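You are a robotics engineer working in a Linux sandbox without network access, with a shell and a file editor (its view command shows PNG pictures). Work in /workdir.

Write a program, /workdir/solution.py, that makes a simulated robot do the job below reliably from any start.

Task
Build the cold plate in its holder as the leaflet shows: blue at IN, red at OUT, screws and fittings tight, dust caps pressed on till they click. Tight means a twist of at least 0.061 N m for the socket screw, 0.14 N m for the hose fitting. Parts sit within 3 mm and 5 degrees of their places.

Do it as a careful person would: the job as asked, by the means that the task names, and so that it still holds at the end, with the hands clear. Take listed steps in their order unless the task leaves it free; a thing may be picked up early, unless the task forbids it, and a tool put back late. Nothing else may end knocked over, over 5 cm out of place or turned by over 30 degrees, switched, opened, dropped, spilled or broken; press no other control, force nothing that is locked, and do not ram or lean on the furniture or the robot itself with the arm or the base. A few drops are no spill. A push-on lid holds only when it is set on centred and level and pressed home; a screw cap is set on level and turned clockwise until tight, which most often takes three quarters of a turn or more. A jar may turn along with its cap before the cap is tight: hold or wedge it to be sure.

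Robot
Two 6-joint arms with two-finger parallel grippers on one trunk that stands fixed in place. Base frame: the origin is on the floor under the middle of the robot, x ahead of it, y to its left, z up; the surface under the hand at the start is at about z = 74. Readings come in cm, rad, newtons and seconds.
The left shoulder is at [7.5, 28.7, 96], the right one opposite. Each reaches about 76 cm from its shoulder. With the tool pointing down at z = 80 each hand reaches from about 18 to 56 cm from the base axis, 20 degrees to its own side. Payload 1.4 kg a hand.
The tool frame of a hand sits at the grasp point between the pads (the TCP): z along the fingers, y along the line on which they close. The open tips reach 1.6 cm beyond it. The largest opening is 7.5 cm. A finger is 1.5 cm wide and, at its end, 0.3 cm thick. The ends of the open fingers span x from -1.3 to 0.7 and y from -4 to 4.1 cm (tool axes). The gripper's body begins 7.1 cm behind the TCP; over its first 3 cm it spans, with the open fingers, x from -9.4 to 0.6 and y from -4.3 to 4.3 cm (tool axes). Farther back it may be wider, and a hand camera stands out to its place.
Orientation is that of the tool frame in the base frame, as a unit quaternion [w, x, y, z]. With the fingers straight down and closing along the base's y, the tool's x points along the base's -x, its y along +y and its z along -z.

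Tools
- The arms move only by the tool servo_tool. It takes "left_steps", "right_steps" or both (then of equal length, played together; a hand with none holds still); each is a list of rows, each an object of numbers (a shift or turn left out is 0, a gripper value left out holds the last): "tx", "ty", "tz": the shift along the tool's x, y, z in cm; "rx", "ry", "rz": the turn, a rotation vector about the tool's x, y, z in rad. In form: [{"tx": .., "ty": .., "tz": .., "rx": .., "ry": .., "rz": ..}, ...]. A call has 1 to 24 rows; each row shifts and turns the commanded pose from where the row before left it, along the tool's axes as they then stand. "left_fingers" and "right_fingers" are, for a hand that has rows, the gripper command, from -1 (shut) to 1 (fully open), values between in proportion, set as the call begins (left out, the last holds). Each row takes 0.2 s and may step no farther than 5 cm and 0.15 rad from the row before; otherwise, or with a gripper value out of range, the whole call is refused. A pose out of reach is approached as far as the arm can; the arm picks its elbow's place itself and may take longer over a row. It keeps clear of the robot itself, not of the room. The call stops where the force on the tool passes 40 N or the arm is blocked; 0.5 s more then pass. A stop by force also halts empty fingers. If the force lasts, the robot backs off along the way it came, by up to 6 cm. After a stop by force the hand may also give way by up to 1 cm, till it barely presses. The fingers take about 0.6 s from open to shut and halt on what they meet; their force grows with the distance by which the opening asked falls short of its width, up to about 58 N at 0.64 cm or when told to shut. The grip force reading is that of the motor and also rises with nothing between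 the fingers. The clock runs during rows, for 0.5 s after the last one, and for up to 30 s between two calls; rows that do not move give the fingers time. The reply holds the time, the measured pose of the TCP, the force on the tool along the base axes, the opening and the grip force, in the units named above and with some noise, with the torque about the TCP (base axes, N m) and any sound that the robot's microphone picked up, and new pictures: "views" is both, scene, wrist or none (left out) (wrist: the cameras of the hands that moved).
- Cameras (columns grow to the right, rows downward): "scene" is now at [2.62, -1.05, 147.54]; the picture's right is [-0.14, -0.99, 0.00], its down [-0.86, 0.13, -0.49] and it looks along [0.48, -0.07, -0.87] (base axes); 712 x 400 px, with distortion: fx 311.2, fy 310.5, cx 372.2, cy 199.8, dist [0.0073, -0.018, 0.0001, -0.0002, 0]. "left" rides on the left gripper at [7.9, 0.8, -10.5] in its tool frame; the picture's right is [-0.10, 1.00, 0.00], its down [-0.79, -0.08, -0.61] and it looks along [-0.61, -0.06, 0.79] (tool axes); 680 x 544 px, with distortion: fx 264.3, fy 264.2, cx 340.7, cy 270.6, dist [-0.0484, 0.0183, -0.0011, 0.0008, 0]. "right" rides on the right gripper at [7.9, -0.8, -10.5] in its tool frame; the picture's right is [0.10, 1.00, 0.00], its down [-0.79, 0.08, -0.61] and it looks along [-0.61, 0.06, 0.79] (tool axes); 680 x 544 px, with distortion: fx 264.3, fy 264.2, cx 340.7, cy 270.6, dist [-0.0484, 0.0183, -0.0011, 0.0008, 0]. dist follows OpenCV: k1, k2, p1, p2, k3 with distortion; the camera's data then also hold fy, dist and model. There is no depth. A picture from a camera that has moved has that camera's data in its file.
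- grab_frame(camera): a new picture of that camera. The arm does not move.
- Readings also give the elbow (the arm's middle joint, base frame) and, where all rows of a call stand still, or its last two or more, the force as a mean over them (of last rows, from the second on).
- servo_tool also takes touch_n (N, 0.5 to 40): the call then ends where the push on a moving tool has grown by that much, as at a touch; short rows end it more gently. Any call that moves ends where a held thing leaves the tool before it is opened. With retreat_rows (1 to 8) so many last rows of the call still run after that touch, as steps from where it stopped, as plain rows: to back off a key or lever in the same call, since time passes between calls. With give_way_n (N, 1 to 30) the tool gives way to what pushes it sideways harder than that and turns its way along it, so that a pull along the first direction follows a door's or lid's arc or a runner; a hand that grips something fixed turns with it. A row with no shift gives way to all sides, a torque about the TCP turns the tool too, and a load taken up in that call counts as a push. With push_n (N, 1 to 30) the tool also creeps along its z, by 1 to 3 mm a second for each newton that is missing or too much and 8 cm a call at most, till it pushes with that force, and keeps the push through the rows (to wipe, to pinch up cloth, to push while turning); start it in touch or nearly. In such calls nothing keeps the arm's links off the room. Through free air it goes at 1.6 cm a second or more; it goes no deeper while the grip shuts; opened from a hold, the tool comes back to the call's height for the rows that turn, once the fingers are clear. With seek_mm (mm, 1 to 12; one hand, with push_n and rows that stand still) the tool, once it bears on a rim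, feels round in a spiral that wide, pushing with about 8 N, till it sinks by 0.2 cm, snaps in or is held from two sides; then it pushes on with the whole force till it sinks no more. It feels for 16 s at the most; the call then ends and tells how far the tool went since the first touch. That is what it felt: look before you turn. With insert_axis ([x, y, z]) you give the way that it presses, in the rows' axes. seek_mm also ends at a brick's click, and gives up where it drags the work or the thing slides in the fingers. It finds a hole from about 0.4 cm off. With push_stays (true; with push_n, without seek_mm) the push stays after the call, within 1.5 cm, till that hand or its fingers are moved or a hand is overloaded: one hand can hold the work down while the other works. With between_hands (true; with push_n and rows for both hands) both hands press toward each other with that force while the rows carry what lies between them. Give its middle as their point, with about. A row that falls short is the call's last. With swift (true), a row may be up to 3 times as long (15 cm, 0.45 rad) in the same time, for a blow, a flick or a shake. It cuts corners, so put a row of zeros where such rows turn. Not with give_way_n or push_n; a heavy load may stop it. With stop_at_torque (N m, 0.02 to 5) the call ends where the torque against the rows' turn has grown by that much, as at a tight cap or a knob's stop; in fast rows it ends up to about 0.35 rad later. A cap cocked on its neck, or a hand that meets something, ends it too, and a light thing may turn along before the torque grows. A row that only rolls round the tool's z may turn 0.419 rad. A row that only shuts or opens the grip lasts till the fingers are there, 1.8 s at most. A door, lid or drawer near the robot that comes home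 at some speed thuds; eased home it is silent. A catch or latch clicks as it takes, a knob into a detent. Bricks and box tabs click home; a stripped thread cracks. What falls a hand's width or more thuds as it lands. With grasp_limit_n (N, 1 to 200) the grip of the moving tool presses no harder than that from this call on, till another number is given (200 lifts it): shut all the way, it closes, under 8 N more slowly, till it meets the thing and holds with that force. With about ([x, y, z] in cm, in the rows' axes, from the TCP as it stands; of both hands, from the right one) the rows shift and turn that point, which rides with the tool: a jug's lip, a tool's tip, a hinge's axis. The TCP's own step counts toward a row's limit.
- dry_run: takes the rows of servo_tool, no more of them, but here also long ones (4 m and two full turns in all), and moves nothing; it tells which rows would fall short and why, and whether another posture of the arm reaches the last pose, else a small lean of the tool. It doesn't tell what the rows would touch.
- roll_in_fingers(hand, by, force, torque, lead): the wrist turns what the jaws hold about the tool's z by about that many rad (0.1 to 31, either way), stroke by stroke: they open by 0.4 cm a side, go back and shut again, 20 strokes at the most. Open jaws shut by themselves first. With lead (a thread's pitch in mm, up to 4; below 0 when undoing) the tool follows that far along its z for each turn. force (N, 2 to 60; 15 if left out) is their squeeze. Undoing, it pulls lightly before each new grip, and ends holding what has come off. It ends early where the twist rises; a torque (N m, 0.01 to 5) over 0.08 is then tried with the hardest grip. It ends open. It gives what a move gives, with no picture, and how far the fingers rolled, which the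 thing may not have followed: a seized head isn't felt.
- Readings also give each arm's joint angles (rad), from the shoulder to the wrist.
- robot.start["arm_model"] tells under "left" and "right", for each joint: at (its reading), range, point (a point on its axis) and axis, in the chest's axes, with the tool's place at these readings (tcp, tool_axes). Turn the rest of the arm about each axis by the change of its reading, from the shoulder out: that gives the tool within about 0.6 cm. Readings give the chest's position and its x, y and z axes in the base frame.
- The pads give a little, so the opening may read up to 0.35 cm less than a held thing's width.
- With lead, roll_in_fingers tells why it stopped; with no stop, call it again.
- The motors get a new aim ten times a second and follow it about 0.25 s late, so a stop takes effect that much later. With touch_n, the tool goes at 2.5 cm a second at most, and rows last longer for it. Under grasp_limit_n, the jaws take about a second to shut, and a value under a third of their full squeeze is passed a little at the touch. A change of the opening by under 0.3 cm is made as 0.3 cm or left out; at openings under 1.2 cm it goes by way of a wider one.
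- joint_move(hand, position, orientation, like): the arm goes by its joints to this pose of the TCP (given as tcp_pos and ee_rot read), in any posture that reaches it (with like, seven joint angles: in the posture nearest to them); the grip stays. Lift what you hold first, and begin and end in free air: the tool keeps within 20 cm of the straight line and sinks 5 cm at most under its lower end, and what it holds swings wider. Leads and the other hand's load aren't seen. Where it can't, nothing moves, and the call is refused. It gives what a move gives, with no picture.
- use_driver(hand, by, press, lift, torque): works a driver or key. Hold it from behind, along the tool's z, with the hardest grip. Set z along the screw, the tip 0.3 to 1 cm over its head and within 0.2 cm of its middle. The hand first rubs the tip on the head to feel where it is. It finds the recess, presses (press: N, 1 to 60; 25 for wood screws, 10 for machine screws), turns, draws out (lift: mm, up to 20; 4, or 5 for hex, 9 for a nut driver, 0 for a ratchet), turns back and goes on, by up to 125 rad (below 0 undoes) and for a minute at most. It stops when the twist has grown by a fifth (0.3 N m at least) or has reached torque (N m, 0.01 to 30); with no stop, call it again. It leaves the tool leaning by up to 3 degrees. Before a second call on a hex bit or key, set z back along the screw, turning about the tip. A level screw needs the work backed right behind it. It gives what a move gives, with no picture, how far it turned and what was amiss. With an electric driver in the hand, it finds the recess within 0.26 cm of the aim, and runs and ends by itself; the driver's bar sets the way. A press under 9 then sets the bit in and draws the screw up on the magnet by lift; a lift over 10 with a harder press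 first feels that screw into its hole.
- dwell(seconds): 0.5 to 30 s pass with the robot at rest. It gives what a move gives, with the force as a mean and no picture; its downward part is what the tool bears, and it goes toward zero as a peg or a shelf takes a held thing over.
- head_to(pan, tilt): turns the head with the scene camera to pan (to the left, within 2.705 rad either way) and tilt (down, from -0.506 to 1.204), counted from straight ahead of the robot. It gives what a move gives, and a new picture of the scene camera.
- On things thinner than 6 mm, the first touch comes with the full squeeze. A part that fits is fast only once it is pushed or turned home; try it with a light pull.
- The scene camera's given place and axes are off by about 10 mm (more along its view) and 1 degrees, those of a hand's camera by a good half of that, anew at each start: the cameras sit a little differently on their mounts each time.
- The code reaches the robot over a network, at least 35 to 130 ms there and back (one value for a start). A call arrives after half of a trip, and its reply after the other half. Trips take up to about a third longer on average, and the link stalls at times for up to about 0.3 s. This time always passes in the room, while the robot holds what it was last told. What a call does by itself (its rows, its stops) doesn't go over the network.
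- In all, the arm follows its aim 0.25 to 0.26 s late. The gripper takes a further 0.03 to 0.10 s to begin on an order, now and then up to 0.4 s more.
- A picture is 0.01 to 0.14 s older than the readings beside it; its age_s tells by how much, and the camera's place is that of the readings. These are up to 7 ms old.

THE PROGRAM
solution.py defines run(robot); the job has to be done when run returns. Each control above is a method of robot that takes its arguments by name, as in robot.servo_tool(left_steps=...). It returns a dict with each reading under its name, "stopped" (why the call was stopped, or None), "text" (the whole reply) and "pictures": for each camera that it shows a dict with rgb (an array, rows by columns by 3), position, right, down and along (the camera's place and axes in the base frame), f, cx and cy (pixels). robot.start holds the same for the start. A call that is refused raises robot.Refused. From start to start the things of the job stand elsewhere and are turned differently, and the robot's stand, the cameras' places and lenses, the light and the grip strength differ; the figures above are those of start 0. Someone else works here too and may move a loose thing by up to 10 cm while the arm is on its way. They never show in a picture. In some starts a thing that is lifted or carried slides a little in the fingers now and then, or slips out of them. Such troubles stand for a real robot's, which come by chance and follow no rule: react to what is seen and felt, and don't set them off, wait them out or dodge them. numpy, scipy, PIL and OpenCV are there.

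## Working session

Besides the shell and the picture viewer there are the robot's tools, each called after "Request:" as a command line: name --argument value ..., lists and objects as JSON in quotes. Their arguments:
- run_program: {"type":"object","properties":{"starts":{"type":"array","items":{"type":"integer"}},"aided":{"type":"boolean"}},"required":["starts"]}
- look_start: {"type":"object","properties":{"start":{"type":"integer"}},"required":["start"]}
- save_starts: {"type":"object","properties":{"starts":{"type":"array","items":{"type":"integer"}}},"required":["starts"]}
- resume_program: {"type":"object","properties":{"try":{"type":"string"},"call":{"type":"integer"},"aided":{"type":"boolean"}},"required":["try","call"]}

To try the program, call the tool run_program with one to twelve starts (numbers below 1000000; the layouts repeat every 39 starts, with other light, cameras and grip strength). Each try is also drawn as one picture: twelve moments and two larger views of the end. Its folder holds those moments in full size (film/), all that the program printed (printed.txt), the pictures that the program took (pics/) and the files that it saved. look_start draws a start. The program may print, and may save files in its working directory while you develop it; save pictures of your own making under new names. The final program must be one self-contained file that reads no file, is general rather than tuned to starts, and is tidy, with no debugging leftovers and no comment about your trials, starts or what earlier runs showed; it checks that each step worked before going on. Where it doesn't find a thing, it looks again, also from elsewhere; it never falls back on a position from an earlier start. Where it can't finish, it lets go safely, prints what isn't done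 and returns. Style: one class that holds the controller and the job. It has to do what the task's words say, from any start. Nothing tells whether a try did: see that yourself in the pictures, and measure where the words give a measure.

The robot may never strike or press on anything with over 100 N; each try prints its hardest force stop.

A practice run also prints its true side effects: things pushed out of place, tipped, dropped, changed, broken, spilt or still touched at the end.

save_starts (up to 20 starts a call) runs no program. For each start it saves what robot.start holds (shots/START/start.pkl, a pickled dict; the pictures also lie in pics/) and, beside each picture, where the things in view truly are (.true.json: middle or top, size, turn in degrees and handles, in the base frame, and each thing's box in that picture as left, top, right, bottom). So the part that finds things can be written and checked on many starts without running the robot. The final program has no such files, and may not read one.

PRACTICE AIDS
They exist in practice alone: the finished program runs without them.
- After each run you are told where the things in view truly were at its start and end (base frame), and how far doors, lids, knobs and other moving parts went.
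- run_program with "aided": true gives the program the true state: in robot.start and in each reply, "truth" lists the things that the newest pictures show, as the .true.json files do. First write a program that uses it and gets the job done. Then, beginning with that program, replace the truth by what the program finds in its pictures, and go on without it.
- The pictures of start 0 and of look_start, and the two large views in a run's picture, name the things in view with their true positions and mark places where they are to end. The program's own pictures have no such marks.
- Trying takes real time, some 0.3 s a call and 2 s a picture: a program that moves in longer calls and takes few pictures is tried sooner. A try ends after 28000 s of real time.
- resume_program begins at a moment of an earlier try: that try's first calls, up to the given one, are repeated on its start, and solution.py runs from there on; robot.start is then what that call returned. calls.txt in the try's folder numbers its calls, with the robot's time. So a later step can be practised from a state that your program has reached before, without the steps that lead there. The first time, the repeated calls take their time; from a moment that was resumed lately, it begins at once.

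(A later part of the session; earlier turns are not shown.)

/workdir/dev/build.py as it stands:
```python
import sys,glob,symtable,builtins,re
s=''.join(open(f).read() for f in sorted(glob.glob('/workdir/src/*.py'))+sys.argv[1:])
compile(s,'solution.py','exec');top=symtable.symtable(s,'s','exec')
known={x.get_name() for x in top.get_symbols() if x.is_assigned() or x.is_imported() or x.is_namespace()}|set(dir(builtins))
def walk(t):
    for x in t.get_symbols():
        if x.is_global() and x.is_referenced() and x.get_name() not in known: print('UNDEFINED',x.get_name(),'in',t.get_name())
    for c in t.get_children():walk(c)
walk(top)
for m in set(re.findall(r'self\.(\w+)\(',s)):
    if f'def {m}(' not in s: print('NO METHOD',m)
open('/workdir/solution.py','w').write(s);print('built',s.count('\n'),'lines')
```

```bash
cd /workdir; cat src/55_survey.py src/60_handling.py
```

```text
    # ---- finding things ----------------------------------------------------------------------

    def find_bench(self):
        """Finds the holder, and with it what is bolted round it, and the two leaflets, from the head's camera."""
        level = np.eye(6)[:, (0, 1, 5)]
        for pan, tilt in ((0.05, 0.95), (0.4, 0.8), (-0.4, 0.8)):
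            views = [make_view(self.call("head_to", pan=pan, tilt=tilt)["pictures"]["scene"])]
            fits = [best_fit(views, [flat(x, y, TABLE, turn) for turn in (0, 0.05, -0.05)], SHAPES["bench"], 7, (2, 2, 0.1), level)
                    for x in (36, 47, 58) for y in (-18, -6, 6, 18)]
            fit = max(fits, key=lambda fit: fit.score - (fit.T[0, 3] > REACH))
            if fit.score > 0.5:
                break
        else:
            raise RuntimeError("the holder is not to be seen")
        self.holder = make_thing("holder", fit.T)
        self.holder.fitted = True
        self.things = [self.holder, make_thing("fixtures", fit.T, FIXTURES)]
        for y, facing in ((25, 0), (-23, math.pi)):
            guesses = [fit.T @ flat(x, y, z, facing + turn) for x in (18, 27) for z in (-2.5, 0, 2.5)
                       for turn in np.arange(-0.3, 0.31, 0.03)]
            T = best_fit(views, guesses, SHAPES["leaflet"], 10, (2, 2, 2, 0.02, 0.02, 0.1)).T
            self.things.append(make_thing("leaflet", flat(*on_level(views[0].T[:3, 3], T[:3, 3], TABLE), yaw_of(T[:3, 0]))))

    def traces(self, kind, view, points):
        """For each point: how much the view shows the colour of such a part there, and if no known thing would explain it."""
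        hues, (bare, plain) = SHAPES[kind].hues, (SimpleNamespace(**{**vars(view), "hidden": view.hidden.copy()}) for _ in range(2))
        for thing in self.things:
            self.mask(bare, thing.T, box_hulls(thing.boxes, 1.2 if thing.kind == "leaflet" else 0.2))
            self.mask(plain, thing.T, box_hulls(COLOURED.get(thing.kind, thing.boxes), 0.4))
        pixels = project(view, apply(self.holder.T, BENCH[::4, ::4]))
        table = sample(view.image, pixels)[sample(bare.hidden, pixels, 255) == 0]
        cue = colour_cue(view.image / (np.median(table, 0) + 0.01 if len(table) > 12 else 1), hues)
        pixels = project(view, points)
        return sample(cue, pixels), sample((plain if hues else bare).hidden, pixels, 255) == 0

    def spots(self, kind, views):
        """How strongly, and where, the views show traces of such a part."""
        shape, total, weight = SHAPES[kind], 0 * BENCH[..., 0], 3e-4
        grid = apply(self.holder.T, BENCH + (1.0 if shape.hues else 0.3) * EZ)
        for view in views:
            cue, unexplained = self.traces(kind, view, grid)
            trust = unexplained / norm(grid - view.T[:3, 3]) ** 2
            total, weight = total + trust * cue, weight + trust
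        evidence, found = cv2.GaussianBlur(total / weight, (0, 0), max(0.5 * shape.half[0], 0.6) / BENCH_STEP), []
        while evidence.max() > 0.06 and len(found) < PARTS[kind] + 2:
            found.append((evidence.max(), grid[np.unravel_index(evidence.argmax(), evidence.shape)]))
            evidence[norm(grid - found[-1][1]) < shape.half[0] + 1.7] = 0
        return found

    def identify(self, kind, guesses, views):
        """Fits a part near the guesses to the two views that show that place best."""
        thing = make_thing(kind, guesses[0])
        points = ring_edge(middle(thing), thing.shape.half[0] + 1, ANY)[:, :3]
        boxes = [(t.T @ frame, half) for t in self.things for frame, half in t.boxes]

        def merit(view):
            shown = (sample(view.hidden, project(view, points), 255) == 0) & ~obstructed(view.T[:3, 3], points, boxes)
            sight = view.T[:3, 3] - middle(thing)
            return shown.mean() ** 2 * sight[2] / norm(sight) ** 2
        best = [view for view in sorted(views, key=merit)[-2:] if merit(view) >= 0.4 * max(map(merit, views))]
        return self.match(thing, best, guesses, 0.7 + 0.5 * thing.shape.half[0], RESTING)

    def survey(self, views):
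        """Looks in the views for every part that is not accounted for, and makes sure of each from near."""
        for kind, count in PARTS.items():
            if len(self.known(kind)) >= count:
                continue
            places = [(evidence, likely_poses(kind, spot, self.floor(spot))) for evidence, spot in self.spots(kind, views)]
            if kind == "screw":
                places += [(0.25, [self.holder.T @ pose((x, y, 0.35))]) for x, y in RACK_HOLES]
            fits = [self.identify(kind, guesses, views) for _, guesses in places]
            for fit, (evidence, _) in zip(fits, places):
                fit.score += 1.5 * min(evidence - 0.3, 0) * (kind != "manifold") + 0.1 * fit.sign
            for fit in sorted(fits, key=lambda fit: -fit.score):
                if fit.score > 0.2 and len(self.known(kind)) < count:
                    self.things.append(make_thing(kind, fit.T))
                    self.inspect(self.things[-1])

    def overview(self, hand, points, distance=15):
        """Views from high over the points."""
        self.park(OTHER[hand])
        views = []
        for point in points:
            outlooks = (self.outlook(hand, point, 0, -0.2, distance + more) for more in (0, -3, 3, 6))
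            T = next((T for T in outlooks if T is not None), None)
            if T is not None:
                self.travel(hand, T, 7.5)
                views.append(self.look(hand))
        return views

    def beat(self, hand):
        """The points over which a hand's camera takes in its half of the bench."""
        return apply(self.holder.T, [(x, y * SIDE[hand] + 3, 0) for x, y in ((4, 10), (-12, 10), (-12, 32), (4, 32))])

    def close_views(self, thing, guesses=None, slope=1.0):
        """Two views of a thing from the nearer hand, looking down by that sine; the second from aside, toward one of its ends."""
        centre, reach = middle(thing), thing.shape.half[0]
        hand, centre[2] = nearer_hand(centre), max(centre[2], self.floor(centre))
        self.park(OTHER[hand])
        if not self.vantage(hand, centre, lambda rays: -2 * np.abs(rays[:, 2] + slope) / slope ** 2, 15.5 + 0.7 * reach, thing):
            return []
        views = [self.anchor(hand, self.look(hand), centre)]
        first = unit(centre - views[0].T[:3, 3])
        axis = (self.match(thing, views, guesses, 1.5, RESTING) if guesses else thing).T[:3, 2]
        if self.vantage(hand, centre, lambda rays: (4 * np.minimum(norm(rays - first), 0.6 / slope) - np.abs(rays[:, 2] + slope)
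                                                    + 2 * np.minimum(np.abs(rays @ axis), 0.55)), 16 + reach, thing):
            views.append(self.anchor(hand, self.look(hand), centre))
        return views

    def inspect(self, thing):
        """Measures how a loose thing lies, and forgets it if it is not there."""
        guesses = [thing.T] + likely_poses(thing.kind, middle(thing), self.floor(middle(thing)))
        views = self.close_views(thing, guesses if thing.shape.profile else None)
        fit = self.match(thing, views, guesses, 1.5, (0.5, 0.5, 0.3, 0.06, 0.06, 0.2))
        self.things.remove(thing)
        seen = make_thing(thing.kind, fit.T)
        if views and thing.kind == "screw" and not standing(seen) and self.floor(middle(seen)) == TABLE:
            body = apply(fit.T, np.vstack(box_hulls(thing.boxes, 0)))
            fit.score *= min(5 * max(np.mean(np.multiply(*self.traces("screw", view, body))) for view in views), 1.4)
        if fit.score > 0.45 and all(norm(middle(seen) - middle(t)) > 0.7 for t in self.things if t.shape and not t.fitted):
            thing.T, thing.sure = fit.T, True
            self.things.append(thing)

    def locate(self, kind):
        """The loose parts of a kind, each measured where it lies now. One that has gone is sought nearby, then all over."""
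        for thing in self.known(kind):
            if not thing.fitted and not thing.sure:
                self.inspect(thing)
                if not thing.sure:
                    spot = middle(thing) * (1, 1, 0) + TABLE * EZ
                    self.survey(self.overview(nearer_hand(spot), [spot + 4 * EX, spot - 7 * EX]))
        for distance, shift in ((15, 0), (11, 3), (11, -3)):
            if all(thing.fitted for thing in self.known(kind)):
                self.survey([view for hand in HANDS for view in self.overview(hand, self.beat(hand) + shift * EX, distance)])
        return [thing for thing in self.known(kind) if not thing.fitted]

    def known(self, kind):
        return [thing for thing in self.things if thing.kind == kind]

    def assembly(self):
        return [thing for thing in self.things if thing.fitted]

    def floor(self, spot):
        """The height of what a loose part rests on at that spot."""
        return max([TABLE] + [t.T[2, 3] + t.shape.height for t in self.things
                              if t.fitted and np.all(np.abs(apply(inverse(t.T), spot)[:2]) < t.shape.half)])

    # ---- taking and setting down -------------------------------------------------------------

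    def comfort(self, hand, T):
        """How well the arm stands with the tool at each pose; minus infinity where it cannot."""
        errors = self.arms[hand].errors
        q = joints_for(hand, pose(-errors[6:9]) @ T) - errors[:6]
        room = joint_room(q)
        return np.where(room > 0.04, 4 * np.minimum(room, 0.3) + 1.5 * np.minimum(q[..., 2], 1.2), -np.inf)

    def ease(self, hand, T, opening, around):
        """How well the hand can work at T and leave it upward; minus infinity where it cannot."""
        if self.comfort(hand, T) < 0 or abs(T[2, 1]) > 0.2:
            return -np.inf
        errors = self.arms[hand].errors
        gap = min(self.clearance(hand, S, opening, around, joints_for(hand, shifted(S, -errors[6:9])) - errors[:6])
                  for S in (T, shifted(T, 3.5 * EZ)))
        return self.comfort(hand, T) + 2.5 * math.sqrt(min(gap, 1.2)) if gap > 0.1 else -np.inf

    def handiness(self, grip, T, around):
        """The ease of mounting a part at T with that grip; the wrist should leave room for the other hand's camera."""
        tool = T @ grip.hold
        return self.ease(grip.hand, tool, grip.width + 0.6, around) - 2 * max(SIDE[grip.hand] * tool[1, 2] + 0.1, 0)

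    def staleness(self, hand, T):
        """How much speaks against gripping at T because the hand has gripped much like that before."""
        near = [S for S in self.arms[hand].tried if norm(S[:3, 3] - T[:3, 3]) < 2]
        return sum(2 * math.exp(-norm(offset(S, T)[3:]) / 0.5) for S in near)

    def grips(self, thing, around, goals=None):
        """The grips that a hand can have on a thing where it lies, or else that serve to set it at one of the goals."""
        found, ways, round_ = [], grip_ways(thing), thing.shape.profile and standing(thing)
        for hand, lean in itertools.product(HANDS, np.arange(-0.62, 0.9, 0.05)):
            options = []
            for number, way in enumerate(ways[:1] if goals and round_ else ways):
                hold = inverse(thing.T) @ grip_pose(way.point, way.tips, way.heading, lean)
                poses = np.array(goals or [thing.T]) @ hold
                poses = poses[self.comfort(hand, poses) > 0]
                for play in (1.6, 0.7) if not goals else () if way.flaw else (0.6,):
                    opening = min(way.width + play + 3 * way.skew, 7.5)
                    merit = max((self.ease(hand, T, opening, around[hand]) for T in poses), default=-np.inf)
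                    if merit > 0:
                        merit += play - way.flaw - 0.7 * abs(lean - 0.1) - self.staleness(hand, thing.T @ hold)
                        options.append(SimpleNamespace(merit=merit, hand=hand, way=number, lean=lean, hold=hold, width=way.width,
                                                       opening=opening, flaw=way.flaw, skew=way.skew))
                        break
            found += sorted(options, key=lambda grip: -grip.merit)[:1 if round_ else None]
        return found

    def free_places(self, thing):
        """Poses on the table's free parts, each in many directions, at the base frame's height."""
        x, y = self.holder.T[:2, 3]
        spots = np.array([(x + a, y + b, TABLE + 1, math.hypot(*thing.shape.half)) for a in np.arange(-17, 9, 2.5)
                          for b in np.arange(-36, 42, 2.5)])
        around = self.surroundings("left", without=thing)
        spots = spots[(box_gaps(spots, around.frames, around.halves).min(0) > 2.2) & (spots[:, 0] - spots[:, 3] > x - 19)]
        return np.array([flat(a, b, 0, turn) for a, b, _, _ in spots for turn in np.arange(0, 6.28, 0.262)])

    def best_grip(self, grips, T, comforts, around):
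        """Of the grips that come easiest with the thing at T, the first that is clear there, with its merit."""
        merits = comforts + [grip.merit for grip in grips]
        for k in np.argsort(-merits)[:5]:
            merit = grips[k].merit + self.ease(grips[k].hand, T @ grips[k].hold, grips[k].width + 2.5, around[grips[k].hand])
            if merit > 0:
                return merit, grips[k]
        return -np.inf, None

    def detour(self, thing, starts, goals, around, at_goal):
        """A grip and a place on the table to put the thing: if there is one, a place from which it can reach a goal."""
        free = self.free_places(thing)
        for onward, rest in itertools.product((goals, None), resting_poses(thing)):
            legs = [sorted(starts, key=lambda grip: -grip.merit)[:60]] + ([self.grips(make_thing(thing.kind, rest), at_goal, goals)] if onward else [])
            if not all(legs) or not len(free):
                continue
            places, routes = free @ rest, []
            comforts = [np.array([self.comfort(grip.hand, places @ grip.hold) for grip in leg]) for leg in legs]
            hopes = sum((comfort.T + [grip.merit for grip in leg]).max(1) for comfort, leg in zip(comforts, legs))
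            central = 0 if onward else -0.2 * np.abs(places[:, 1, 3])
            for k in np.argsort(-hopes - central)[:np.isfinite(hopes).sum()]:
                picks = [self.best_grip(leg, places[k], comfort[:, k], around) for comfort, leg in zip(comforts, legs)]
                if all(grip for _, grip in picks):
                    routes.append((sum(merit for merit, _ in picks), picks[0][1], places[k]))
                if len(routes) == 25:
                    break
            if routes:
                return max(routes, key=lambda route: route[0])[1:]
        return None, None

    def plan(self, thing, goals):
        """The best grip on the thing and, unless that serves for a goal, the place to put it down on the way."""
        around, at_goal = ({hand: self.surroundings(hand, close, thing, alone=True) for hand in HANDS}
                           for close in (not thing.shape.profile, True))
        starts = self.grips(thing, around)
        routes = [(grip.merit + self.handiness(grip, goal, at_goal[grip.hand]), grip)
                  for grip in starts if grip.merit > 0 and not grip.flaw for goal in goals]
        merit, grip = max(routes, key=lambda route: route[0], default=(-np.inf, None))
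        return (grip, None) if merit > 0 else self.detour(thing, starts, goals, around, at_goal)

    @staticmethod
    def planned_grip(thing, grip):
        way = grip_ways(thing)[grip.way]
        return grip_pose(way.point, way.tips, way.heading, grip.lean)

    def take(self, thing, grip):
        """Picks the thing up; tells if the hand holds it."""
        hand, arm, thing.sure = grip.hand, self.arms[grip.hand], False
        arm.tried.append(self.planned_grip(thing, grip))
        self.park(OTHER[hand])
        self.travel(hand, shifted(arm.tried[-1], 3.5 * EZ), max(grip.opening, 4))
        if not self.find(thing, self.look(hand)):
            return False
        self.set_fingers(hand, grip.opening)
        self.settle(hand, shifted(self.planned_grip(thing, grip), 1.2 * EZ), 0.25, PINCH, 0)
        if not self.find(thing, self.look(hand)):
            return False
        T = self.planned_grip(thing, grip)
        if not self.settle(hand, shifted(T, 0.2 * EZ), 0.12, PINCH, 0):
            raise RuntimeError(f"the fingers do not get round the {thing.kind}")
        self.lower(hand, T[2, 3], 0.4)
        width = self.set_fingers(hand, 0, thing.shape.squeeze)
        if max(grip.width - 0.45, 0.15) < width < grip.width + 0.25 + 3 * grip.skew:
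            arm.held, arm.grip, arm.grasp, grip.origin = thing, grip, inverse(self.tool(hand)) @ thing.T, thing.T
            if width < grip.width + 0.1:
                arm.grasp = squared_up(thing, arm.grasp)
        else:
            self.set_fingers(hand, grip.opening)
        self.slide(hand, shifted(T, 3.5 * EZ), 1.0)
        return arm.held is not None

    def release(self, hand, gap=0.6):
        """Opens the fingers without a jerk and draws the hand up."""
        arm, T = self.arms[hand], self.tool(hand)
        if arm.held:
            self.let_go(hand)
        self.drive(hand, [self.joints(hand) + arm.sag])
        self.set_fingers(hand, self.opening(hand) + gap)
        self.slide(hand, shifted(T, 3.5 * EZ), 1.0)

    def let_go(self, hand):
        """Notes that the held thing stays where it is now, and gives it."""
        arm, thing = self.arms[hand], self.arms[hand].held
        thing.T, arm.held = self.tool(hand) @ arm.grasp, None
        return thing

    def set_down(self, hand, place):
        """Lays the held thing on the table."""
        T = place @ self.arms[hand].grip.hold
        self.travel(hand, shifted(T, 2 * EZ))
        self.settle(hand, shifted(T, 0.4 * EZ), 0.4)
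        if self.lower(hand, T[2, 3] - 0.1, 0.4) > T[2, 3] + 2:
            raise RuntimeError("the hand does not get down to the table")
        self.release(hand, 1.2)

    def line_up(self, hand, hover, eyes, within):
        """Brings the held part to the hover pose, as the cameras of these hands see it.

        A plate that has swung in the fingers is left so: it swings back as it is set down.
        """
        arm, shape = self.arms[hand], self.arms[hand].held.shape
        span, around = 0 if shape.profile else 0.8 * shape.half[0], self.surroundings(hand, close=True, alone=True)
        for attempt in range(6):
            if self.check_grasp(hand, *(self.anchor(eye, self.look(eye)) for eye in eyes)) < 0.35:
                break
            swing = offset(inverse(arm.grip.hold), arm.grasp)[4]
            if shape.half == PLATE and abs(swing) > 0.1:
                arm.grasp = turned_about(arm.grasp, PINCH, -swing * EY)
            if attempt and norm(offset(self.tool(hand) @ arm.grasp, hover) * (1, 1, 0.2, 1, 1, span)) < within * (1.2 + 0.1 * attempt):
                return
            if self.clearance(hand, hover @ inverse(arm.grasp), self.opening(hand), around) < 0:
                break
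            self.settle(hand, hover @ inverse(arm.grasp), within, arm.grasp[:3, 3], span)
        raise RuntimeError(f"the {arm.held.kind} does not line up with its seat")

    def lower(self, hand, height, give=0.8):
        """Lets the tool down to that height, or until it trails its aim by so much; gives the height reached."""
        aimed = reached = self.tool(hand)[2, 3]
        while reached > height + 0.05 and aimed > reached - give:
            step = np.clip(reached - height, 0.25, 0.5)
            self.sink(hand, step)
            aimed, reached = aimed - step, self.tool(hand)[2, 3]
        return reached

    def circle(self, hand, T, radius, push):
        """Goes once round the upright through T, at the height that the tool has, pressing down."""
        T = shifted(T, (self.tool(hand)[2, 3] - T[2, 3]) * EZ)
        steps = [radius * rot(EZ * angle)[:, 0] for angle in np.arange(0, 6.3, 0.52)] + [0]
        self.move(hand, [self.solve(hand, shifted(T, step)) for step in steps], push=push)

    def press(self, hand, force):
        """Presses straight down, ever harder up to that force unless something clicks or slides, and eases off."""
        start = self.tool(hand)
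        for push in np.linspace(6, force, 5):
            gone = offset(start, self.tool(hand))
            if self.clicked or norm(gone[:2]) > 0.7:
                break
            if self.move(hand, [self.solve(hand, shifted(start, gone[2] * EZ))] * 2, 1.5, push=push)["stopped"]:
                break
        self.move(hand, [self.solve(hand, start)], 1.5, push=0)
```

```bash
cd /workdir; cp -r src /tmp/src_bak7; sed -n 258,296p src/30_parts.py; cat src/50_sight.py
```

```text
def resting_poses(thing):
    """The poses in which a thing stays put on the table, at the base frame's origin."""
    shape = thing.shape
    if not shape.profile:
        return [pose(TABLE * EZ)]
    on_side = lying((TABLE + shape.side_height) * EZ, 0, shape.rest, shape.height)
    return [on_side] if thing.kind == "screw" or not standing(thing) else [pose(TABLE * EZ), on_side]


def likely_poses(kind, spot, floor):
    """The poses, all ways round, in which a part may be found with its middle over a spot on the bench."""
    shape, (x, y) = SHAPES[kind], spot[:2]
    if not shape.profile:
        return [flat(x, y, z, turn) for z in [floor] + [TABLE + GASKET_STAND] * (kind == "gasket")
                for turn in np.arange(0, 6.28 if kind == "manifold" else 3.14, 0.131)]
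    ways = [(shape.rest, shape.side_height)] + [(1.97, 1.0), (1.2, 1.4), (0.8, 1.5)] * ("fitting" in kind)
    return [pose((x, y, floor + 0.35))] + [lying((x, y, floor + z), turn, tilt, shape.height)
                                           for tilt, z in ways for turn in np.arange(0, 6.28, 0.2095)]


def perched_poses(thing):
    """The poses in which a part may be left that is not quite in its seat: turned, tipped or raised a little."""
    if thing.shape.profile:
        return [thing.T @ pose(0.25 * EZ) @ turned_about(np.eye(4), 0.55 * thing.shape.height * EZ, rot(turn * EZ)[:, 0] * 0.14)
                for turn in np.arange(0, 6.2, 0.785)]
    tips = [(0 * EZ, rise) for rise in (0.25, 1.0)]
    tips += [(sign * axis * rise / half, min(rise, 0.5)) for axis, half in zip((EY, EX), thing.shape.half)
             for sign in (1, -1) for rise in (0.15, 0.35, 0.7, 1.15) if rise < 0.45 * half]
    return [thing.T @ flat(0, 0, rise, turn) @ pose(0 * EZ, rot(tip)) for tip, rise in tips for turn in np.arange(-0.3, 0.31, 0.1)]


def handover(shape, seat):
    """The pose in which the fingers part with a thing that is meant for that seat."""
    return seat if shape.press else shifted(seat, shape.drop * EZ)


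def squared_up(thing, grasp):
    # ---- seeing ------------------------------------------------------------------------------

    def look(self, hand):
        """A new view from a hand's camera, with the grippers masked out."""
        arm = self.arms[hand]
        view = make_view(self.call("grab_frame", camera=hand)["pictures"][hand])
        view.q, view.opening = self.joints(hand), self.opening(hand)
        self.place_view(hand, view)
        self.mask(view, self.tool(OTHER[hand]), gripper_hulls(self.opening(OTHER[hand])))
        if arm.held:
            arm.held.T = view.tool @ arm.grasp
        return view

    def place_view(self, hand, view):
        errors = self.arms[hand].errors
        view.tool = self.arms[hand].drift @ true_tool(hand, view.q, errors)[0]
        view.T = view.tool @ camera_mount(hand, errors)
        view.hidden[4:-4, 4:-4] = 0
        self.mask(view, view.tool, gripper_hulls(view.opening))

    @staticmethod
    def mask(view, T, hulls):
        for hull in hulls:
            points = apply(T, hull)
            pixels = project(view, points[(points - view.T[:3, 3]) @ view.T[:3, 2] > 1])
            if len(pixels) > 2:
                outline = cv2.convexHull(np.rint(pixels).astype(np.int32))
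                cv2.fillConvexPoly(view.hidden, outline, 255)
                cv2.polylines(view.hidden, [outline], True, 255, 3)

    def outlook(self, hand, point, heading, lean, distance):
        """The clear tool pose nearest to that heading and lean from which the camera sees the point past the fingers."""
        radial = self.bearing(hand, point)
        for share, extra in sorted(itertools.product((1, 0.7, 0.4, 0), (0, 0.15, -0.15, 0.3, -0.3, 0.5, -0.5, 0.7, -0.7)),
                                   key=lambda option: abs(option[1]) - option[0]):
            T = pose(point, attitude(radial + share * wrap(heading - radial), lean + extra)) @ pose((-2.5, 0, -distance))
            if self.solve(hand, T)[2] > 0.7 and self.clearance(hand, T, 7.5, self.surroundings(hand)) > 2.5:
                return T
        return None

    def vantage(self, hand, point, wish, distance, subject=None):
        """Takes a hand's camera to where it sees the point, along the line of sight that wish rates best; tells if it could."""
        around = self.surroundings(hand)
        boxes = [(t.T @ frame, half) for t in self.things if t is not subject for frame, half in t.boxes]
        options = itertools.product(self.bearing(hand, point) + np.arange(-1.2, 1.3, 0.3), np.arange(-0.5, 1, 0.15),
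                                    ((-0.2, 0), (-0.45, 0), (-0.3, 0.55), (-0.3, -0.55)), (1, 1.2, 1.5, 1.9, 2.4))
        sights, poses = zip(*((attitude(heading, lean) @ unit((*ray, 1)) * distance * stretch, pose(point, attitude(heading, lean)))
                              for heading, lean, ray, stretch in options))
        sights, poses = np.array(sights), np.array(poses) @ pose(-CAMERA)
        poses[:, :3, 3] -= sights
        merits = (wish(unit(sights)) - norm(sights) / distance + 0.25 * self.comfort(hand, poses)
                  - 0.06 * norm(joints_for(hand, poses) - self.joints(hand)))
        radii, barred = around.balls[:, 3] + np.where(np.arange(len(around.balls)) < FINGER_BALLS, 0.1, 0.8), []
        for k in np.argsort(-merits)[:np.isfinite(merits).sum()]:
            line = point - np.outer(np.arange(2, norm(sights[k])), unit(sights[k]))
            if (len(barred) < 8 and all(norm(offset(T, poses[k])) > 5 for T in barred)
                    and np.all(norm(line[:, None] - around.balls[:, :3]) > radii)
                    and obstructed(point - sights[k], ring_edge(point + 0.2 * EZ, 0.6, ANY, 6)[:, :3], boxes).mean() < 0.4
                    and self.clearance(hand, poses[k], 7.5, around) > 2):
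                if self.route(hand, poses[k], 7.5)[0]:
                    self.travel(hand, poses[k], 7.5)
                    return True
                barred.append(poses[k])
        return False

    def witness(self, hand, point):
        """Brings a hand's camera to see the point across the other one's line of sight; tells if it could."""
        other = self.tool(OTHER[hand])
        return self.vantage(hand, point, lambda rays: 1.5 * np.abs(rays @ other[:3, 1]) - 2 * np.maximum(rays[:, 2] + 0.5, 0),
                            17, self.arms[OTHER[hand]].held)

    def calibrate(self, hand):
        """Learns where the camera and the fingers truly are, from views of the fingers and of the holder."""
        arm, centre, views = self.arms[hand], self.holder.T[:3, 3], []
        radial = self.bearing(hand, centre)
        for turn, lean, distance, aside in ((0, 0.3, 19, 0), (0.3, 0.1, 14, 12), (1.2, 0.5, 13, 0), (0.4, 0.85, 14, 0),
                                            (-0.6, 0.8, 14, 0), (-1.2, 0.4, 13, 0), (-0.3, 0.4, 12, -6), (0, 0.5, 11, 0)):
            T = self.outlook(hand, centre + EY * aside * SIDE[hand], radial + turn * SIDE[hand], lean, distance)
            if T is not None:
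                self.travel(hand, T)
                views.append(self.look(hand))
        self.calibrate_mount(hand, views)
        for view in views + views[:2]:
            self.place_view(hand, view)
            guesses = [nudged(self.holder.T, np.r_[np.zeros(5), turn]) for turn in (0, 0.05, -0.05, 0.1, -0.1)]
            guesses = [T for _, T in sweep(view, guesses, holder_outline, 5)] if len(arm.sightings) < 3 else guesses
            fits = [fit_pose([view], T, holder_outline, (2, 2, 2, 0.1, 0.1, 0.1), (14, 8, 4, 2, 2)) for T in guesses[:2]]
            fit = max(fits, key=lambda fit: fit.score, default=None)
            if fit and fit.score > 0.6 and fit.count > 120 and not any(s.q is view.q for s in arm.sightings):
                self.learn(hand, view, fit, self.holder.T)
        if len(arm.sightings) < 5:
            raise RuntimeError(f"the {hand} camera does not make out the holder")

    def calibrate_mount(self, hand, views):
        """The fingers stay dark in every view while the background changes, so the brightest pixels outline them."""
        edges = finger_outline(views[0].opening)
        first = views[0]
        picture = dict(rgb=200 * np.sort([view.image for view in views], 0)[len(views) // 2:].mean(0),
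                       f=first.f[0], fy=first.f[1], cx=first.c[0], cy=first.c[1], dist=first.dist)
        view = make_view(picture, camera_mount(hand, ERROR_MEAN))
        view.q = None
        guesses = sweep(view, [pose(view.T[:3, 2] * depth) for depth in np.arange(-1.5, 1.6, 0.3)], lambda eye: edges, 2.2)
        fits = [fit_pose([view], T, lambda eye: edges, (1, 1, 1, 0.02, 0.02, 0.02), (14, 8, 4, 2, 2)) for _, T in guesses[:4]]
        fit = max(fits, key=lambda fit: fit.score)
        if fit.score < 0.6:
            raise RuntimeError(f"the {hand} camera does not make out its fingers")
        self.learn(hand, view, fit, np.eye(4))

    def learn(self, hand, view, fit, T):
        """Adds a sighting of something that is known to stand at T, and fits the arm's errors to all sightings."""
        arm = self.arms[hand]
        arm.sightings.append(SimpleNamespace(q=view.q, relative=inverse(view.T) @ fit.T, T=T,
                                             noise=np.linalg.inv(fit.info + 1e-3 * np.eye(6))))
        for _ in range(3):
            info = np.diag(ERROR_SPREAD ** -2.0)
            pull = info @ (ERROR_MEAN - arm.errors)
            for sighting in arm.sightings:
                tool, slopes = np.eye(4), np.zeros((6, len(ERROR_MEAN)))
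                if sighting.q is not None:
                    tool, slopes = true_tool(hand, sighting.q, arm.errors)
                camera = tool @ camera_mount(hand, arm.errors)
                seen = camera @ sighting.relative
                J = lever(seen[:3, 3] - tool[:3, 3]) @ slopes
                J[:, -6:] = lever(seen[:3, 3] - camera[:3, 3]) @ np.kron(np.eye(2), tool[:3, :3])
                weighted = np.linalg.solve(sighting.noise + 1e-6 * J[:, :6] @ J[:, :6].T, J).T
                info, pull = info + weighted @ J, pull + weighted @ offset(seen, sighting.T)
            arm.errors = arm.errors + np.linalg.solve(info, pull)

    def outline(self, *things, at=None):
        """The outline of the things, in the first one's frame, less what other things hide."""
        into, pieces = inverse(things[0].T), []
        for thing in things:
            local = inverse(thing.T if at is None else at)
            boxes = [(local @ t.T @ frame, half) for t in self.things if t is not thing for frame, half in t.boxes]
            pieces.append((thing.shape, into @ thing.T, [box for box in boxes if norm(box[0][:3, 3]) < 13]))

        def edges_from(eye):
            found = []
            for shape, T, boxes in pieces:
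                local = apply(inverse(T), eye)
                edges = shape.outline(local)
                edges = edges[~obstructed(local, edges[:, :3], boxes)] if boxes else edges
                found.append(np.hstack([apply(T, edges[:, :3]), edges[:, 3:6] @ T[:3, :3].T,
                                        edges[:, 6:9] @ T[:3, :3].T, edges[:, 9:]]))
            return np.vstack(found)
        return edges_from

    def anchor(self, hand, view, point=None):
        """Puts a view right by the holder and its topmost plate, and with it the arm's place, unless it is of a point elsewhere."""
        arm, T = self.arms[hand], self.holder.T
        if point is not None and norm(point - T[:3, 3]) > 10:
            return view
        plate = sorted((t for t in self.assembly() if t.shape.half == PLATE), key=lambda t: t.T[2, 3])[-1:]
        outline, spread = self.outline(self.holder, *plate), (0.1, 0.1, 0.1, 0.004, 0.004, 0.004)
        fit = fit_pose([view], T, outline, spread, (8, 4, 2, 2))
        if fit.score < 0.7:
            shifts = np.array(list(itertools.product(np.arange(-0.9, 0.91, 0.1), repeat=3)))
            guess = shifted(T, shifts[scan([view], T, outline, shifts).argmax()])
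            fit = max(fit, fit_pose([view], guess, outline, np.multiply(spread, 2), (12, 8, 4, 2, 2)), key=lambda fit: fit.score)
        for thing in [self.holder] + plate:
            if thing in plate:
                fit = fit_pose([view], thing.T, self.outline(thing), (0.05, 0.05, 0.02, 0.001, 0.001, 0.005), (3, 2))
            if fit.score > 0.45 and fit.count > 40:
                fix = thing.T @ inverse(fit.T)
                arm.drift, view.T, view.tool = fix @ arm.drift, fix @ view.T, fix @ view.tool
        if arm.held:
            arm.held.T = view.tool @ arm.grasp
        return view

    def match(self, thing, views, guesses, radius, spread, basis=np.eye(6)):
        """The best fit of a thing to the views, from guesses that may be so many cm off in the last view."""
        return best_fit(views, guesses, thing.shape, radius, spread, basis, lambda T: self.outline(thing, at=T))

    def find(self, thing, view):
        """Refines where a loose thing lies; tells if it is still there."""
        fit = self.match(thing, [view], [thing.T], 0.4, (0.12, 0.12, 0.12, 0.01, 0.01, 0.05))
        if fit.score > 0.4:
            thing.T = fit.T
        return fit.score > 0.4

    def check_grasp(self, hand, *views):
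        """Measures how the held part sits in the fingers, and gives the fit's score; the last view is the hand's own.

        It can slide and turn only in the plane of the pads. One view tells little about depth, so it changes
        the grasp only where the part has plainly slid.
        """
        arm, tool = self.arms[hand], views[-1].tool
        pinch, outline = apply(tool, PINCH), self.outline(arm.held)
        basis = lever(arm.held.T[:3, 3] - pinch) @ np.kron(np.eye(2), tool[:3, :3])
        loose = (0.2, 0.05, 0.2, 0.03, 0.1, 0.02)
        fit = fit_pose(views, arm.held.T, outline, loose if len(views) > 1 else (0.02, 0.02, 0.02, 0.01, 0.015, 0.01),
                       (4, 3, 2, 2), basis)
        if fit.score < (0.7 if len(views) > 1 else 0.45):
            steps = np.arange(-0.72, 0.73, 0.06)
            shifts, slides = np.array(list(itertools.product(steps, [0], steps))) @ tool[:3, :3].T, []
            for turn in np.arange(-0.48, 0.49, 0.04):
                T = turned_about(arm.held.T, pinch, tool[:3, 1] * turn)
                merits = scan(views, T, arm.held.shape.outline, shifts) - 0.1 * (norm(shifts) + abs(turn))
                slides.append((merits.max(), shifted(T, shifts[merits.argmax()])))
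            for _, T in sorted(slides, key=lambda slide: -slide[0])[:3]:
                slid = fit_pose(views, T, outline, loose, (3, 2, 2), basis)
                fit = slid if slid.score > fit.score + (0.05 if len(views) > 1 else 0.15) else fit
        if fit.score > 0.35:
            arm.held.T, arm.grasp = fit.T, inverse(tool) @ fit.T
        return fit.score
```

```bash
cd /workdir; cat dev/dev.py dev/full.py dev/quick.py dev/fast.py; cat dev/o2.py; python dev/build.py dev/dev.py dev/full.py; python -c "import solution"
```

```text
import pickle,os,time,traceback
np.set_printoptions(precision=2,suppress=True,linewidth=200)
rad=np.radians;T0=time.time()
def P(p,hd,ln): return pose(p,attitude(rad(hd),rad(ln)))
def fm(T):
    z=T[:3,2];return f"({T[0,3]:.2f},{T[1,3]:.2f},{T[2,3]:.2f}|y{np.degrees(yaw_of(T[:3,0])):.1f} t{np.degrees(np.arccos(np.clip(z[2],-1,1))):.1f}@{np.degrees(yaw_of(z)):.0f})"
KIND={'copper base plate':'base','skived fin insert':'fin','fibre gasket':'gasket','manifold block':'manifold','socket screw':'screw','hose fitting':'blue fitting','dust cap':'blue cap'}
class Dev(Assembler):
    def __init__(s,robot):
        s.n=0;s.saved=[];super().__init__(robot)
    def say(s,*a):
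        with open('o.txt','a') as f: print(f'[{s.n}]',*a,file=f)
        with open('time.txt','a') as f: print(s.n,round(time.time()-T0),s.now.get('clock'),a[0] if a else '',file=f)
    def call(s,c,**k):
        if time.time()-T0>s.limit: raise TimeoutError
        o=super().call(c,**k);s.n+=1
        with open('t.txt','a') as f: print(f'[{s.n}]',c,{a:(len(b) if 'steps' in a else b) for a,b in k.items()},o.get('text','').replace('\n',' | '),file=f)
        if o.get('stopped'): s.say('STOPPED',o['stopped'])
        x=[l for l in o.get('text','').split('\n') if not l.startswith(('left','right','stopped','chest','head pan','clock','taken','stops so'))]
        if x: s.say('TEXT',x,[k for k in o if not k.startswith(('left','right','chest','head pan','clock','text','stopped','pictures','truth'))])
        return o
    def keep(s,v,**k):
        d={a:b for a,b in vars(v).items() if a not in('image','slopes','hidden')}
        d.update(k,png=cv2.imencode('.png',np.clip(np.rint(v.image*200),0,255).astype(np.uint8))[1],mask=cv2.imencode('.png',v.hidden)[1],n=s.n,truth=s.now.get('truth'))
        os.makedirs('v',exist_ok=True);pickle.dump(d,open(f'v/{s.n}.pkl','wb'))
    def look(s,h):
        v=super().look(h);v.n=s.n;s.keep(v,hand=h,things=[(t.kind,t.T.copy()) for t in s.things]);return v
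    def learn(s,h,v,fit,T):
        super().learn(h,v,fit,T)
        if s.verbose: s.say('learn',h,round(fit.score,2),fit.count,offset(T,fit.T)*[10,10,10,57,57,57])
    verbose=True;ev={}
    def trace(s,*a):pass
    def checkpoint(s,name):
        sh=[t.shape for t in s.things]
        s.workpiece=None
        for t in s.things:t.shape=None
        pickle.dump({k:v for k,v in vars(s).items() if k not in('robot','now','to_do')},open(f'ck_{s.n}.pkl','wb'));s.say('CHECKPOINT',name)
        for t,x in zip(s.things,sh):t.shape=x
    def restore(s,f):
        vars(s).update(pickle.load(open(f,'rb')))
        for h,a in s.arms.items():
            vars(a).setdefault('tried',[])
            if len(a.errors)==52:a.errors=np.delete(a.errors,45);a.swing=s.motors(h)[0]-a.way[0];a.band[0]=.0075
        for t in s.things:
            t.shape=SHAPES.get(t.kind);d=dict(vars(t));vars(t).clear();vars(t).update({'mark':object(),**d})
        s.holder.fitted=True;s.prepared=1
    def truth_survey(s):
        for h in HANDS:s.park(h)
        o=s.call('head_to',pan=0.05,tilt=1.0);s.keep(make_view(o['pictures']['scene']),hand='scene');s.from_truth(o['truth'])
    def from_truth(s,truth):
        s.things=[]
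        for t in truth:
            c=np.array(t['centre']);k=KIND.get(t['name']);y=rad(t['yaw'])
            if k=='gasket':
                H=c*[1,1,0]+[12,-18,74];s.holder=make_thing('holder',pose(H));s.things.append(s.holder);s.holder.fitted=True
                s.things.append(make_thing('fixture',pose(H),FIXTURES))
                s.things.append(make_thing('fixture',pose(H+(25,-23,0)),[block((9,21),26.5)]))
            if t['name']=='cold plate leaflet':s.things.append(make_thing('fixture',flat(*c[:2],74,y+np.pi/2)@pose((-9.65,0,0),rot(EY*.47)),[block((2,21),30,(2,0))]))
            if k and SHAPES[k].profile:s.things.append(make_thing(k,lying(c,y,rad(t['tilt']),SHAPES[k].height)))
            elif k:s.things.append(make_thing(k,flat(*c[:2],t['foot_top_z'][0],y)))
        s.say([(t.kind,fm(t.T)) for t in s.things if t.shape])
def logged(name,f=lambda r:r):
    def g(s,*a,**k):
        n=s.n;r=getattr(Assembler,name)(s,*a,**k);s.say(name,f(s,r,n,*a));return r
    setattr(Dev,name,g)
U=np.array([10,10,10,57.3,57.3,57.3])
def fo(A,B): return ' '.join(f'{x:.1f}' for x in offset(A,B)*U)

def tru(s,t):
    c=middle(t);L=[x for x in s.now.get('truth') or [] if KIND.get(x['name'],'?').split()[-1]==t.kind.split()[-1]]
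    if not L or s.F is None: return ''
    c=apply(s.F,c);x=min(L,key=lambda x:norm(x['centre']-c));return f"TRUE d{(x['centre']-c)*10} y{x['yaw']} t{x['tilt']} z{x['foot_top_z']}"
Dev.F=None;Dev.limit=5000;Dev.loose_only=False;Dev.verbose=False
def _fb(s):
    Assembler.find_bench(s);g=[t for t in s.now.get('truth') or [] if 'gasket' in t['name']]
    if g: s.F=pose(np.array(g[0]['centre'])*[1,1,0]+[12,-18,74])@inverse(s.holder.T)
    s.say('bench',[fm(t.T) for t in s.things if t.shape],s.F is not None and fo(s.holder.T,s.F@s.holder.T))
Dev.find_bench=_fb
def _m(s,*a,**k):
    s.lastfit=r=Assembler.match(s,*a,**k);return r
Dev.match=_m
logged('calibrate',lambda s,r,n,h:f'{h} {len(s.arms[h].sightings)}')
logged('inspect',lambda s,r,n,t:f'{t.kind} {t.sure} {s.lastfit.score:.2f} s{s.lastfit.sign:.1f} {fm(t.T)} {tru(s,t)}')
logged('find',lambda s,r,n,t,v:f'{r} {s.lastfit.score:.2f} {fm(t.T)}')
logged('plan',lambda s,r,n,t,*a:f'{t.kind} {fm(t.T)} '+(f'{r[0].hand} way{r[0].way} lean{np.degrees(r[0].lean):.0f} m{r[0].merit:.2f} f{r[0].flaw:.1f} '+(f'VIA {fm(r[1])}' if r[1] is not None else '') if r[0] else 'NONE'))
logged('settle',lambda s,r,n,h,T,*a:f'{r} {s.n-n} calls {fo(T,s.tool(h))}')
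logged('lower',lambda s,r,n,h,z,*a:f'{r-z:.2f} {s.n-n} calls')
logged('take',lambda s,r,n,t,p:f'{r} w{s.opening(p.hand)}')
logged('witness',lambda s,r,n,h,p:f'{r} {fm(s.tool(h))}')
logged('circle',lambda s,r,n,h,T,rr,F:f'{rr} {F} z{(s.tool(h)@s.arms[h].grasp)[2,3]:.2f} {s.now[h+"_wrist_force"]}')
logged('strokes',lambda s,r,n,t:f'{r[0]} {len(r[1])} {fm(r[1][0])}')
logged('press',lambda s,r,n,h,F:f'{s.n-n} {s.clicked}')
logged('twisted',lambda s,r,n,h,t:f'{r} {s.now[h+"_ft_torque"][2]} b{np.median(t.twists):.3f} {t.turned:.1f} w{s.opening(h)} {fm(s.tool(h)@pose(PINCH))}')
logged('survey',lambda s,r,n,v:f'{len(v)} views; missing {[k for k,c in PARTS.items() if len(s.known(k))<c]}')
_mis=misfit
def misfit(t,seat):
    r=_mis(t,seat);CUR.say('misfit',f'{r[0]:.2f} {r[1]:.2f}',fo(seat,t.T),tru(CUR,t));return r
def _se(s,t,seats):
    global fit_pose
    n=s.n;old=fit_pose;sc=[]
    def fp(*a,**k):
        f=old(*a,**k);sc.append(round(f.score,2));return f
    fit_pose=fp
    try: r=Assembler.check_seat(s,t,seats)
    finally: fit_pose=old
    if s.n>n: s.say('SEATED',t.kind,t.fitted,sc[-4:],tru(s,t))
    return r
Dev.check_seat=_se
def _cg(s,h,*v):
    g=s.arms[h].grasp;r=Assembler.check_grasp(s,h,*v);s.say('grasp',round(r,2),len(v),fo(g,s.arms[h].grasp),fm(s.arms[h].held.T),tru(s,s.arms[h].held));return r
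Dev.check_grasp=_cg
def _in(s,kind,seat,ways=1):
    for t in s.assembly():
        if t.kind==kind and norm(t.T[:2,3]-seat[:2,3])<.6: return t
    t=Assembler.install(s,kind,seat,ways);s.checkpoint(kind);return t
Dev.install=_in
def _fa(s,t):
    if not getattr(t,'tight',0) and not s.loose_only:
        Assembler.tighten(s,t);t.tight=1;s.checkpoint('tight')
Dev.tighten=_fa
def _pr(s):
    if not getattr(s,'prepared',0): Assembler.prepare(s);s.prepared=1;s.checkpoint('prepared')
Dev.prepare=_pr
import builtins;_print=builtins.print
def print(*a,**k):
    if 'file' in k or 'CUR' not in globals(): return _print(*a,**k)
    CUR.say('PRINT',*a)
def run(robot):
    global CUR
    CUR=s=Dev(robot)
    try: main(s)
    except Exception: s.say('CRASH',traceback.format_exc()[-900:])


logged('peck',lambda s,r,n,h,seat:f'{r} {s.n-n} calls {fo(seat,s.tool(h)@s.arms[h].grasp)}')
def _ra(s,h):
    a=s.arms[h];x=(a.aim-s.motors(h))*1000;g=a.sag*1000;T=s.tool(h);n=s.n;Assembler.reset_aim(s,h);s.say('RESET',h,s.n-n,x.astype(int),g.astype(int),fo(T,s.tool(h)))
Dev.reset_aim=_ra

def main(s):
    s.work();s.say('END',s.to_do)

Dev.loose_only=True;Dev.limit=2300
def main(s):
    s.work();s.say('END',s.to_do)

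def lead(s,h):
    w=np.r_[s.now[h+'_wrist_force'],np.multiply(s.now[h+'_ft_torque'],100)]
    return -w@jacobian(h,s.motors(h))/STIFFNESS
def _dr(s,h,aims,*a,**k):
    r=Assembler.drive(s,h,aims,*a,**k);A=np.array(aims)
    with open('x.txt','a') as f: _print(s.n,int(h=='left'),*np.r_[s.arms[h].aim,s.motors(h),lead(s,h),A.min(0),A.max(0)].round(4),int(bool(r['stopped'])),file=f)
    return r
Dev.drive=_dr
def _fb2(s):
    _fb(s);s.t0=s.now['truth']
Dev.find_bench=_fb2
def quick_things(s,unsure=('base','fin')):
    for t in s.t0:
        k=KIND.get(t['name']);c=np.array(t['centre']);y=rad(t['yaw'])
        if k:
            T=lying(c,y,rad(t['tilt']),SHAPES[k].height) if SHAPES[k].profile else flat(*c[:2],t['foot_top_z'][0],y)
            s.things.append(make_thing(k,inverse(s.F)@T));s.things[-1].sure=k not in unsure
# offline helpers v2
import sys,glob,pickle,os,time
_o=open('/workdir/dev/off.py').read()
for _f in sorted(glob.glob('/workdir/src/*.py'))+['/workdir/dev/dev.py']: globals().setdefault('_s',[]).append(open(_f).read())
exec(''.join(_s))
exec(_o[_o.index('def proj'):].replace("exec(open('/workdir/src/20_vision.py').read())",''))
def lv(f):
    d=pickle.load(open(f,'rb'));rgb=cv2.imdecode(d['png'],1)
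    v=make_view(dict(rgb=rgb,f=d['f'][0],fy=d['f'][1],cx=d['c'][0],cy=d['c'][1],dist=d['dist']),d['T']);vars(v).update(d);v.rgb=rgb;v.hidden=cv2.imdecode(d['mask'],0);return v
def vfiles(run): return sorted(glob.glob(f'/workdir/runs/{run}/v/*.pkl'),key=lambda f:(os.path.dirname(f),int(os.path.basename(f)[:-4])))
def meta(f): return pickle.load(open(f,'rb'))
def label(im,t): cv2.putText(im,str(t),(2,12),0,.42,(255,0,255));return im
def survey_files(d): return [f"{d}/v/{l.split(']')[0][1:]}.pkl" for l in open(d+'/o.txt') if 'SURVEY' in l]
def crop(v,c,r=2.2,px=300,things=(),gamma=.75):
    """square crop of +-r cm round world point c, with outlines [(kind,T)]"""
    u=project(v,np.array(c));h=r*v.f[0]/((c-v.T[:3,3])@v.T[:3,2]);sc=px/2/h
    M=np.array([[sc,0,px/2-sc*u[0]],[0,sc,px/2-sc*u[1]]]);im=cv2.warpAffine(v.rgb[...,::-1],M,(px,px),flags=cv2.INTER_CUBIC);im=(255*(im/255.)**gamma).astype(np.uint8)
    for k,T in things:
        e=SHAPES[k].outline(apply(inverse(T),v.T[:3,3]));uv=project(v,apply(T,e[:,:3]));_,s,cc,seen=measure_edges(v,T,e,2)
        good=np.zeros(len(e),int);good[seen]=1+((np.abs(s)<.8)&(cc>.04))
        for p,g in zip(uv,good): cv2.circle(im,tuple(int(x) for x in np.clip(M@np.r_[p,1],-999,999)*16),14,[(255,255,0),(255,0,255),(0,255,0)][g],-1,cv2.LINE_AA,4)
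    return im
def V(run,n): return lv(f'/workdir/runs/{run}/v/{n}.pkl')
def offline(run,ck,n=None):
    """Dev at a checkpoint, with the readings of call n"""
    import re,ast
    global CUR
    CUR=s=Dev(SimpleNamespace(start=pickle.load(open('/workdir/shots/0/start.pkl','rb'))));s.say=lambda *a:None
    s.restore(f'/workdir/runs/{run}/ck_{ck}.pkl')
    for l in open(f'/workdir/runs/{run}/t.txt'):
        if int(l[1:l.index(']')])>(n or ck):break
        for k,x in re.findall(r'\| ((?:left|right)_[^:]*): ([^|]*)',l):
            try:s.now[k]=ast.literal_eval(x.strip())
            except Exception:pass
    return s
print=_print
def show(items,kind,r=3,px=300,cols=4,near=None,f='/tmp/a.png'):
    """items: [(run,n)]; crops round the thing of that kind nearest to the tool (or near)"""
    ims=[]
    for run,n in items:
        v=V(run,n);c=apply(v.tool,PINCH) if near is None else (v.things[0][1][:3,3] if isinstance(near,str) else np.array(near))
        k,T=min([(k,T) for k,T in v.things if kind in k],key=lambda x:norm(x[1][:3,3]-c))
        ims.append(label(crop(v,apply(T,EZ*SHAPES[k].height/2),r,px,[(k,T)]),f'{run[9:]} {n}'))
    tile(ims,cols,f)
UNDEFINED CUR in misfit
UNDEFINED CUR in print
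built 2005 lines
```

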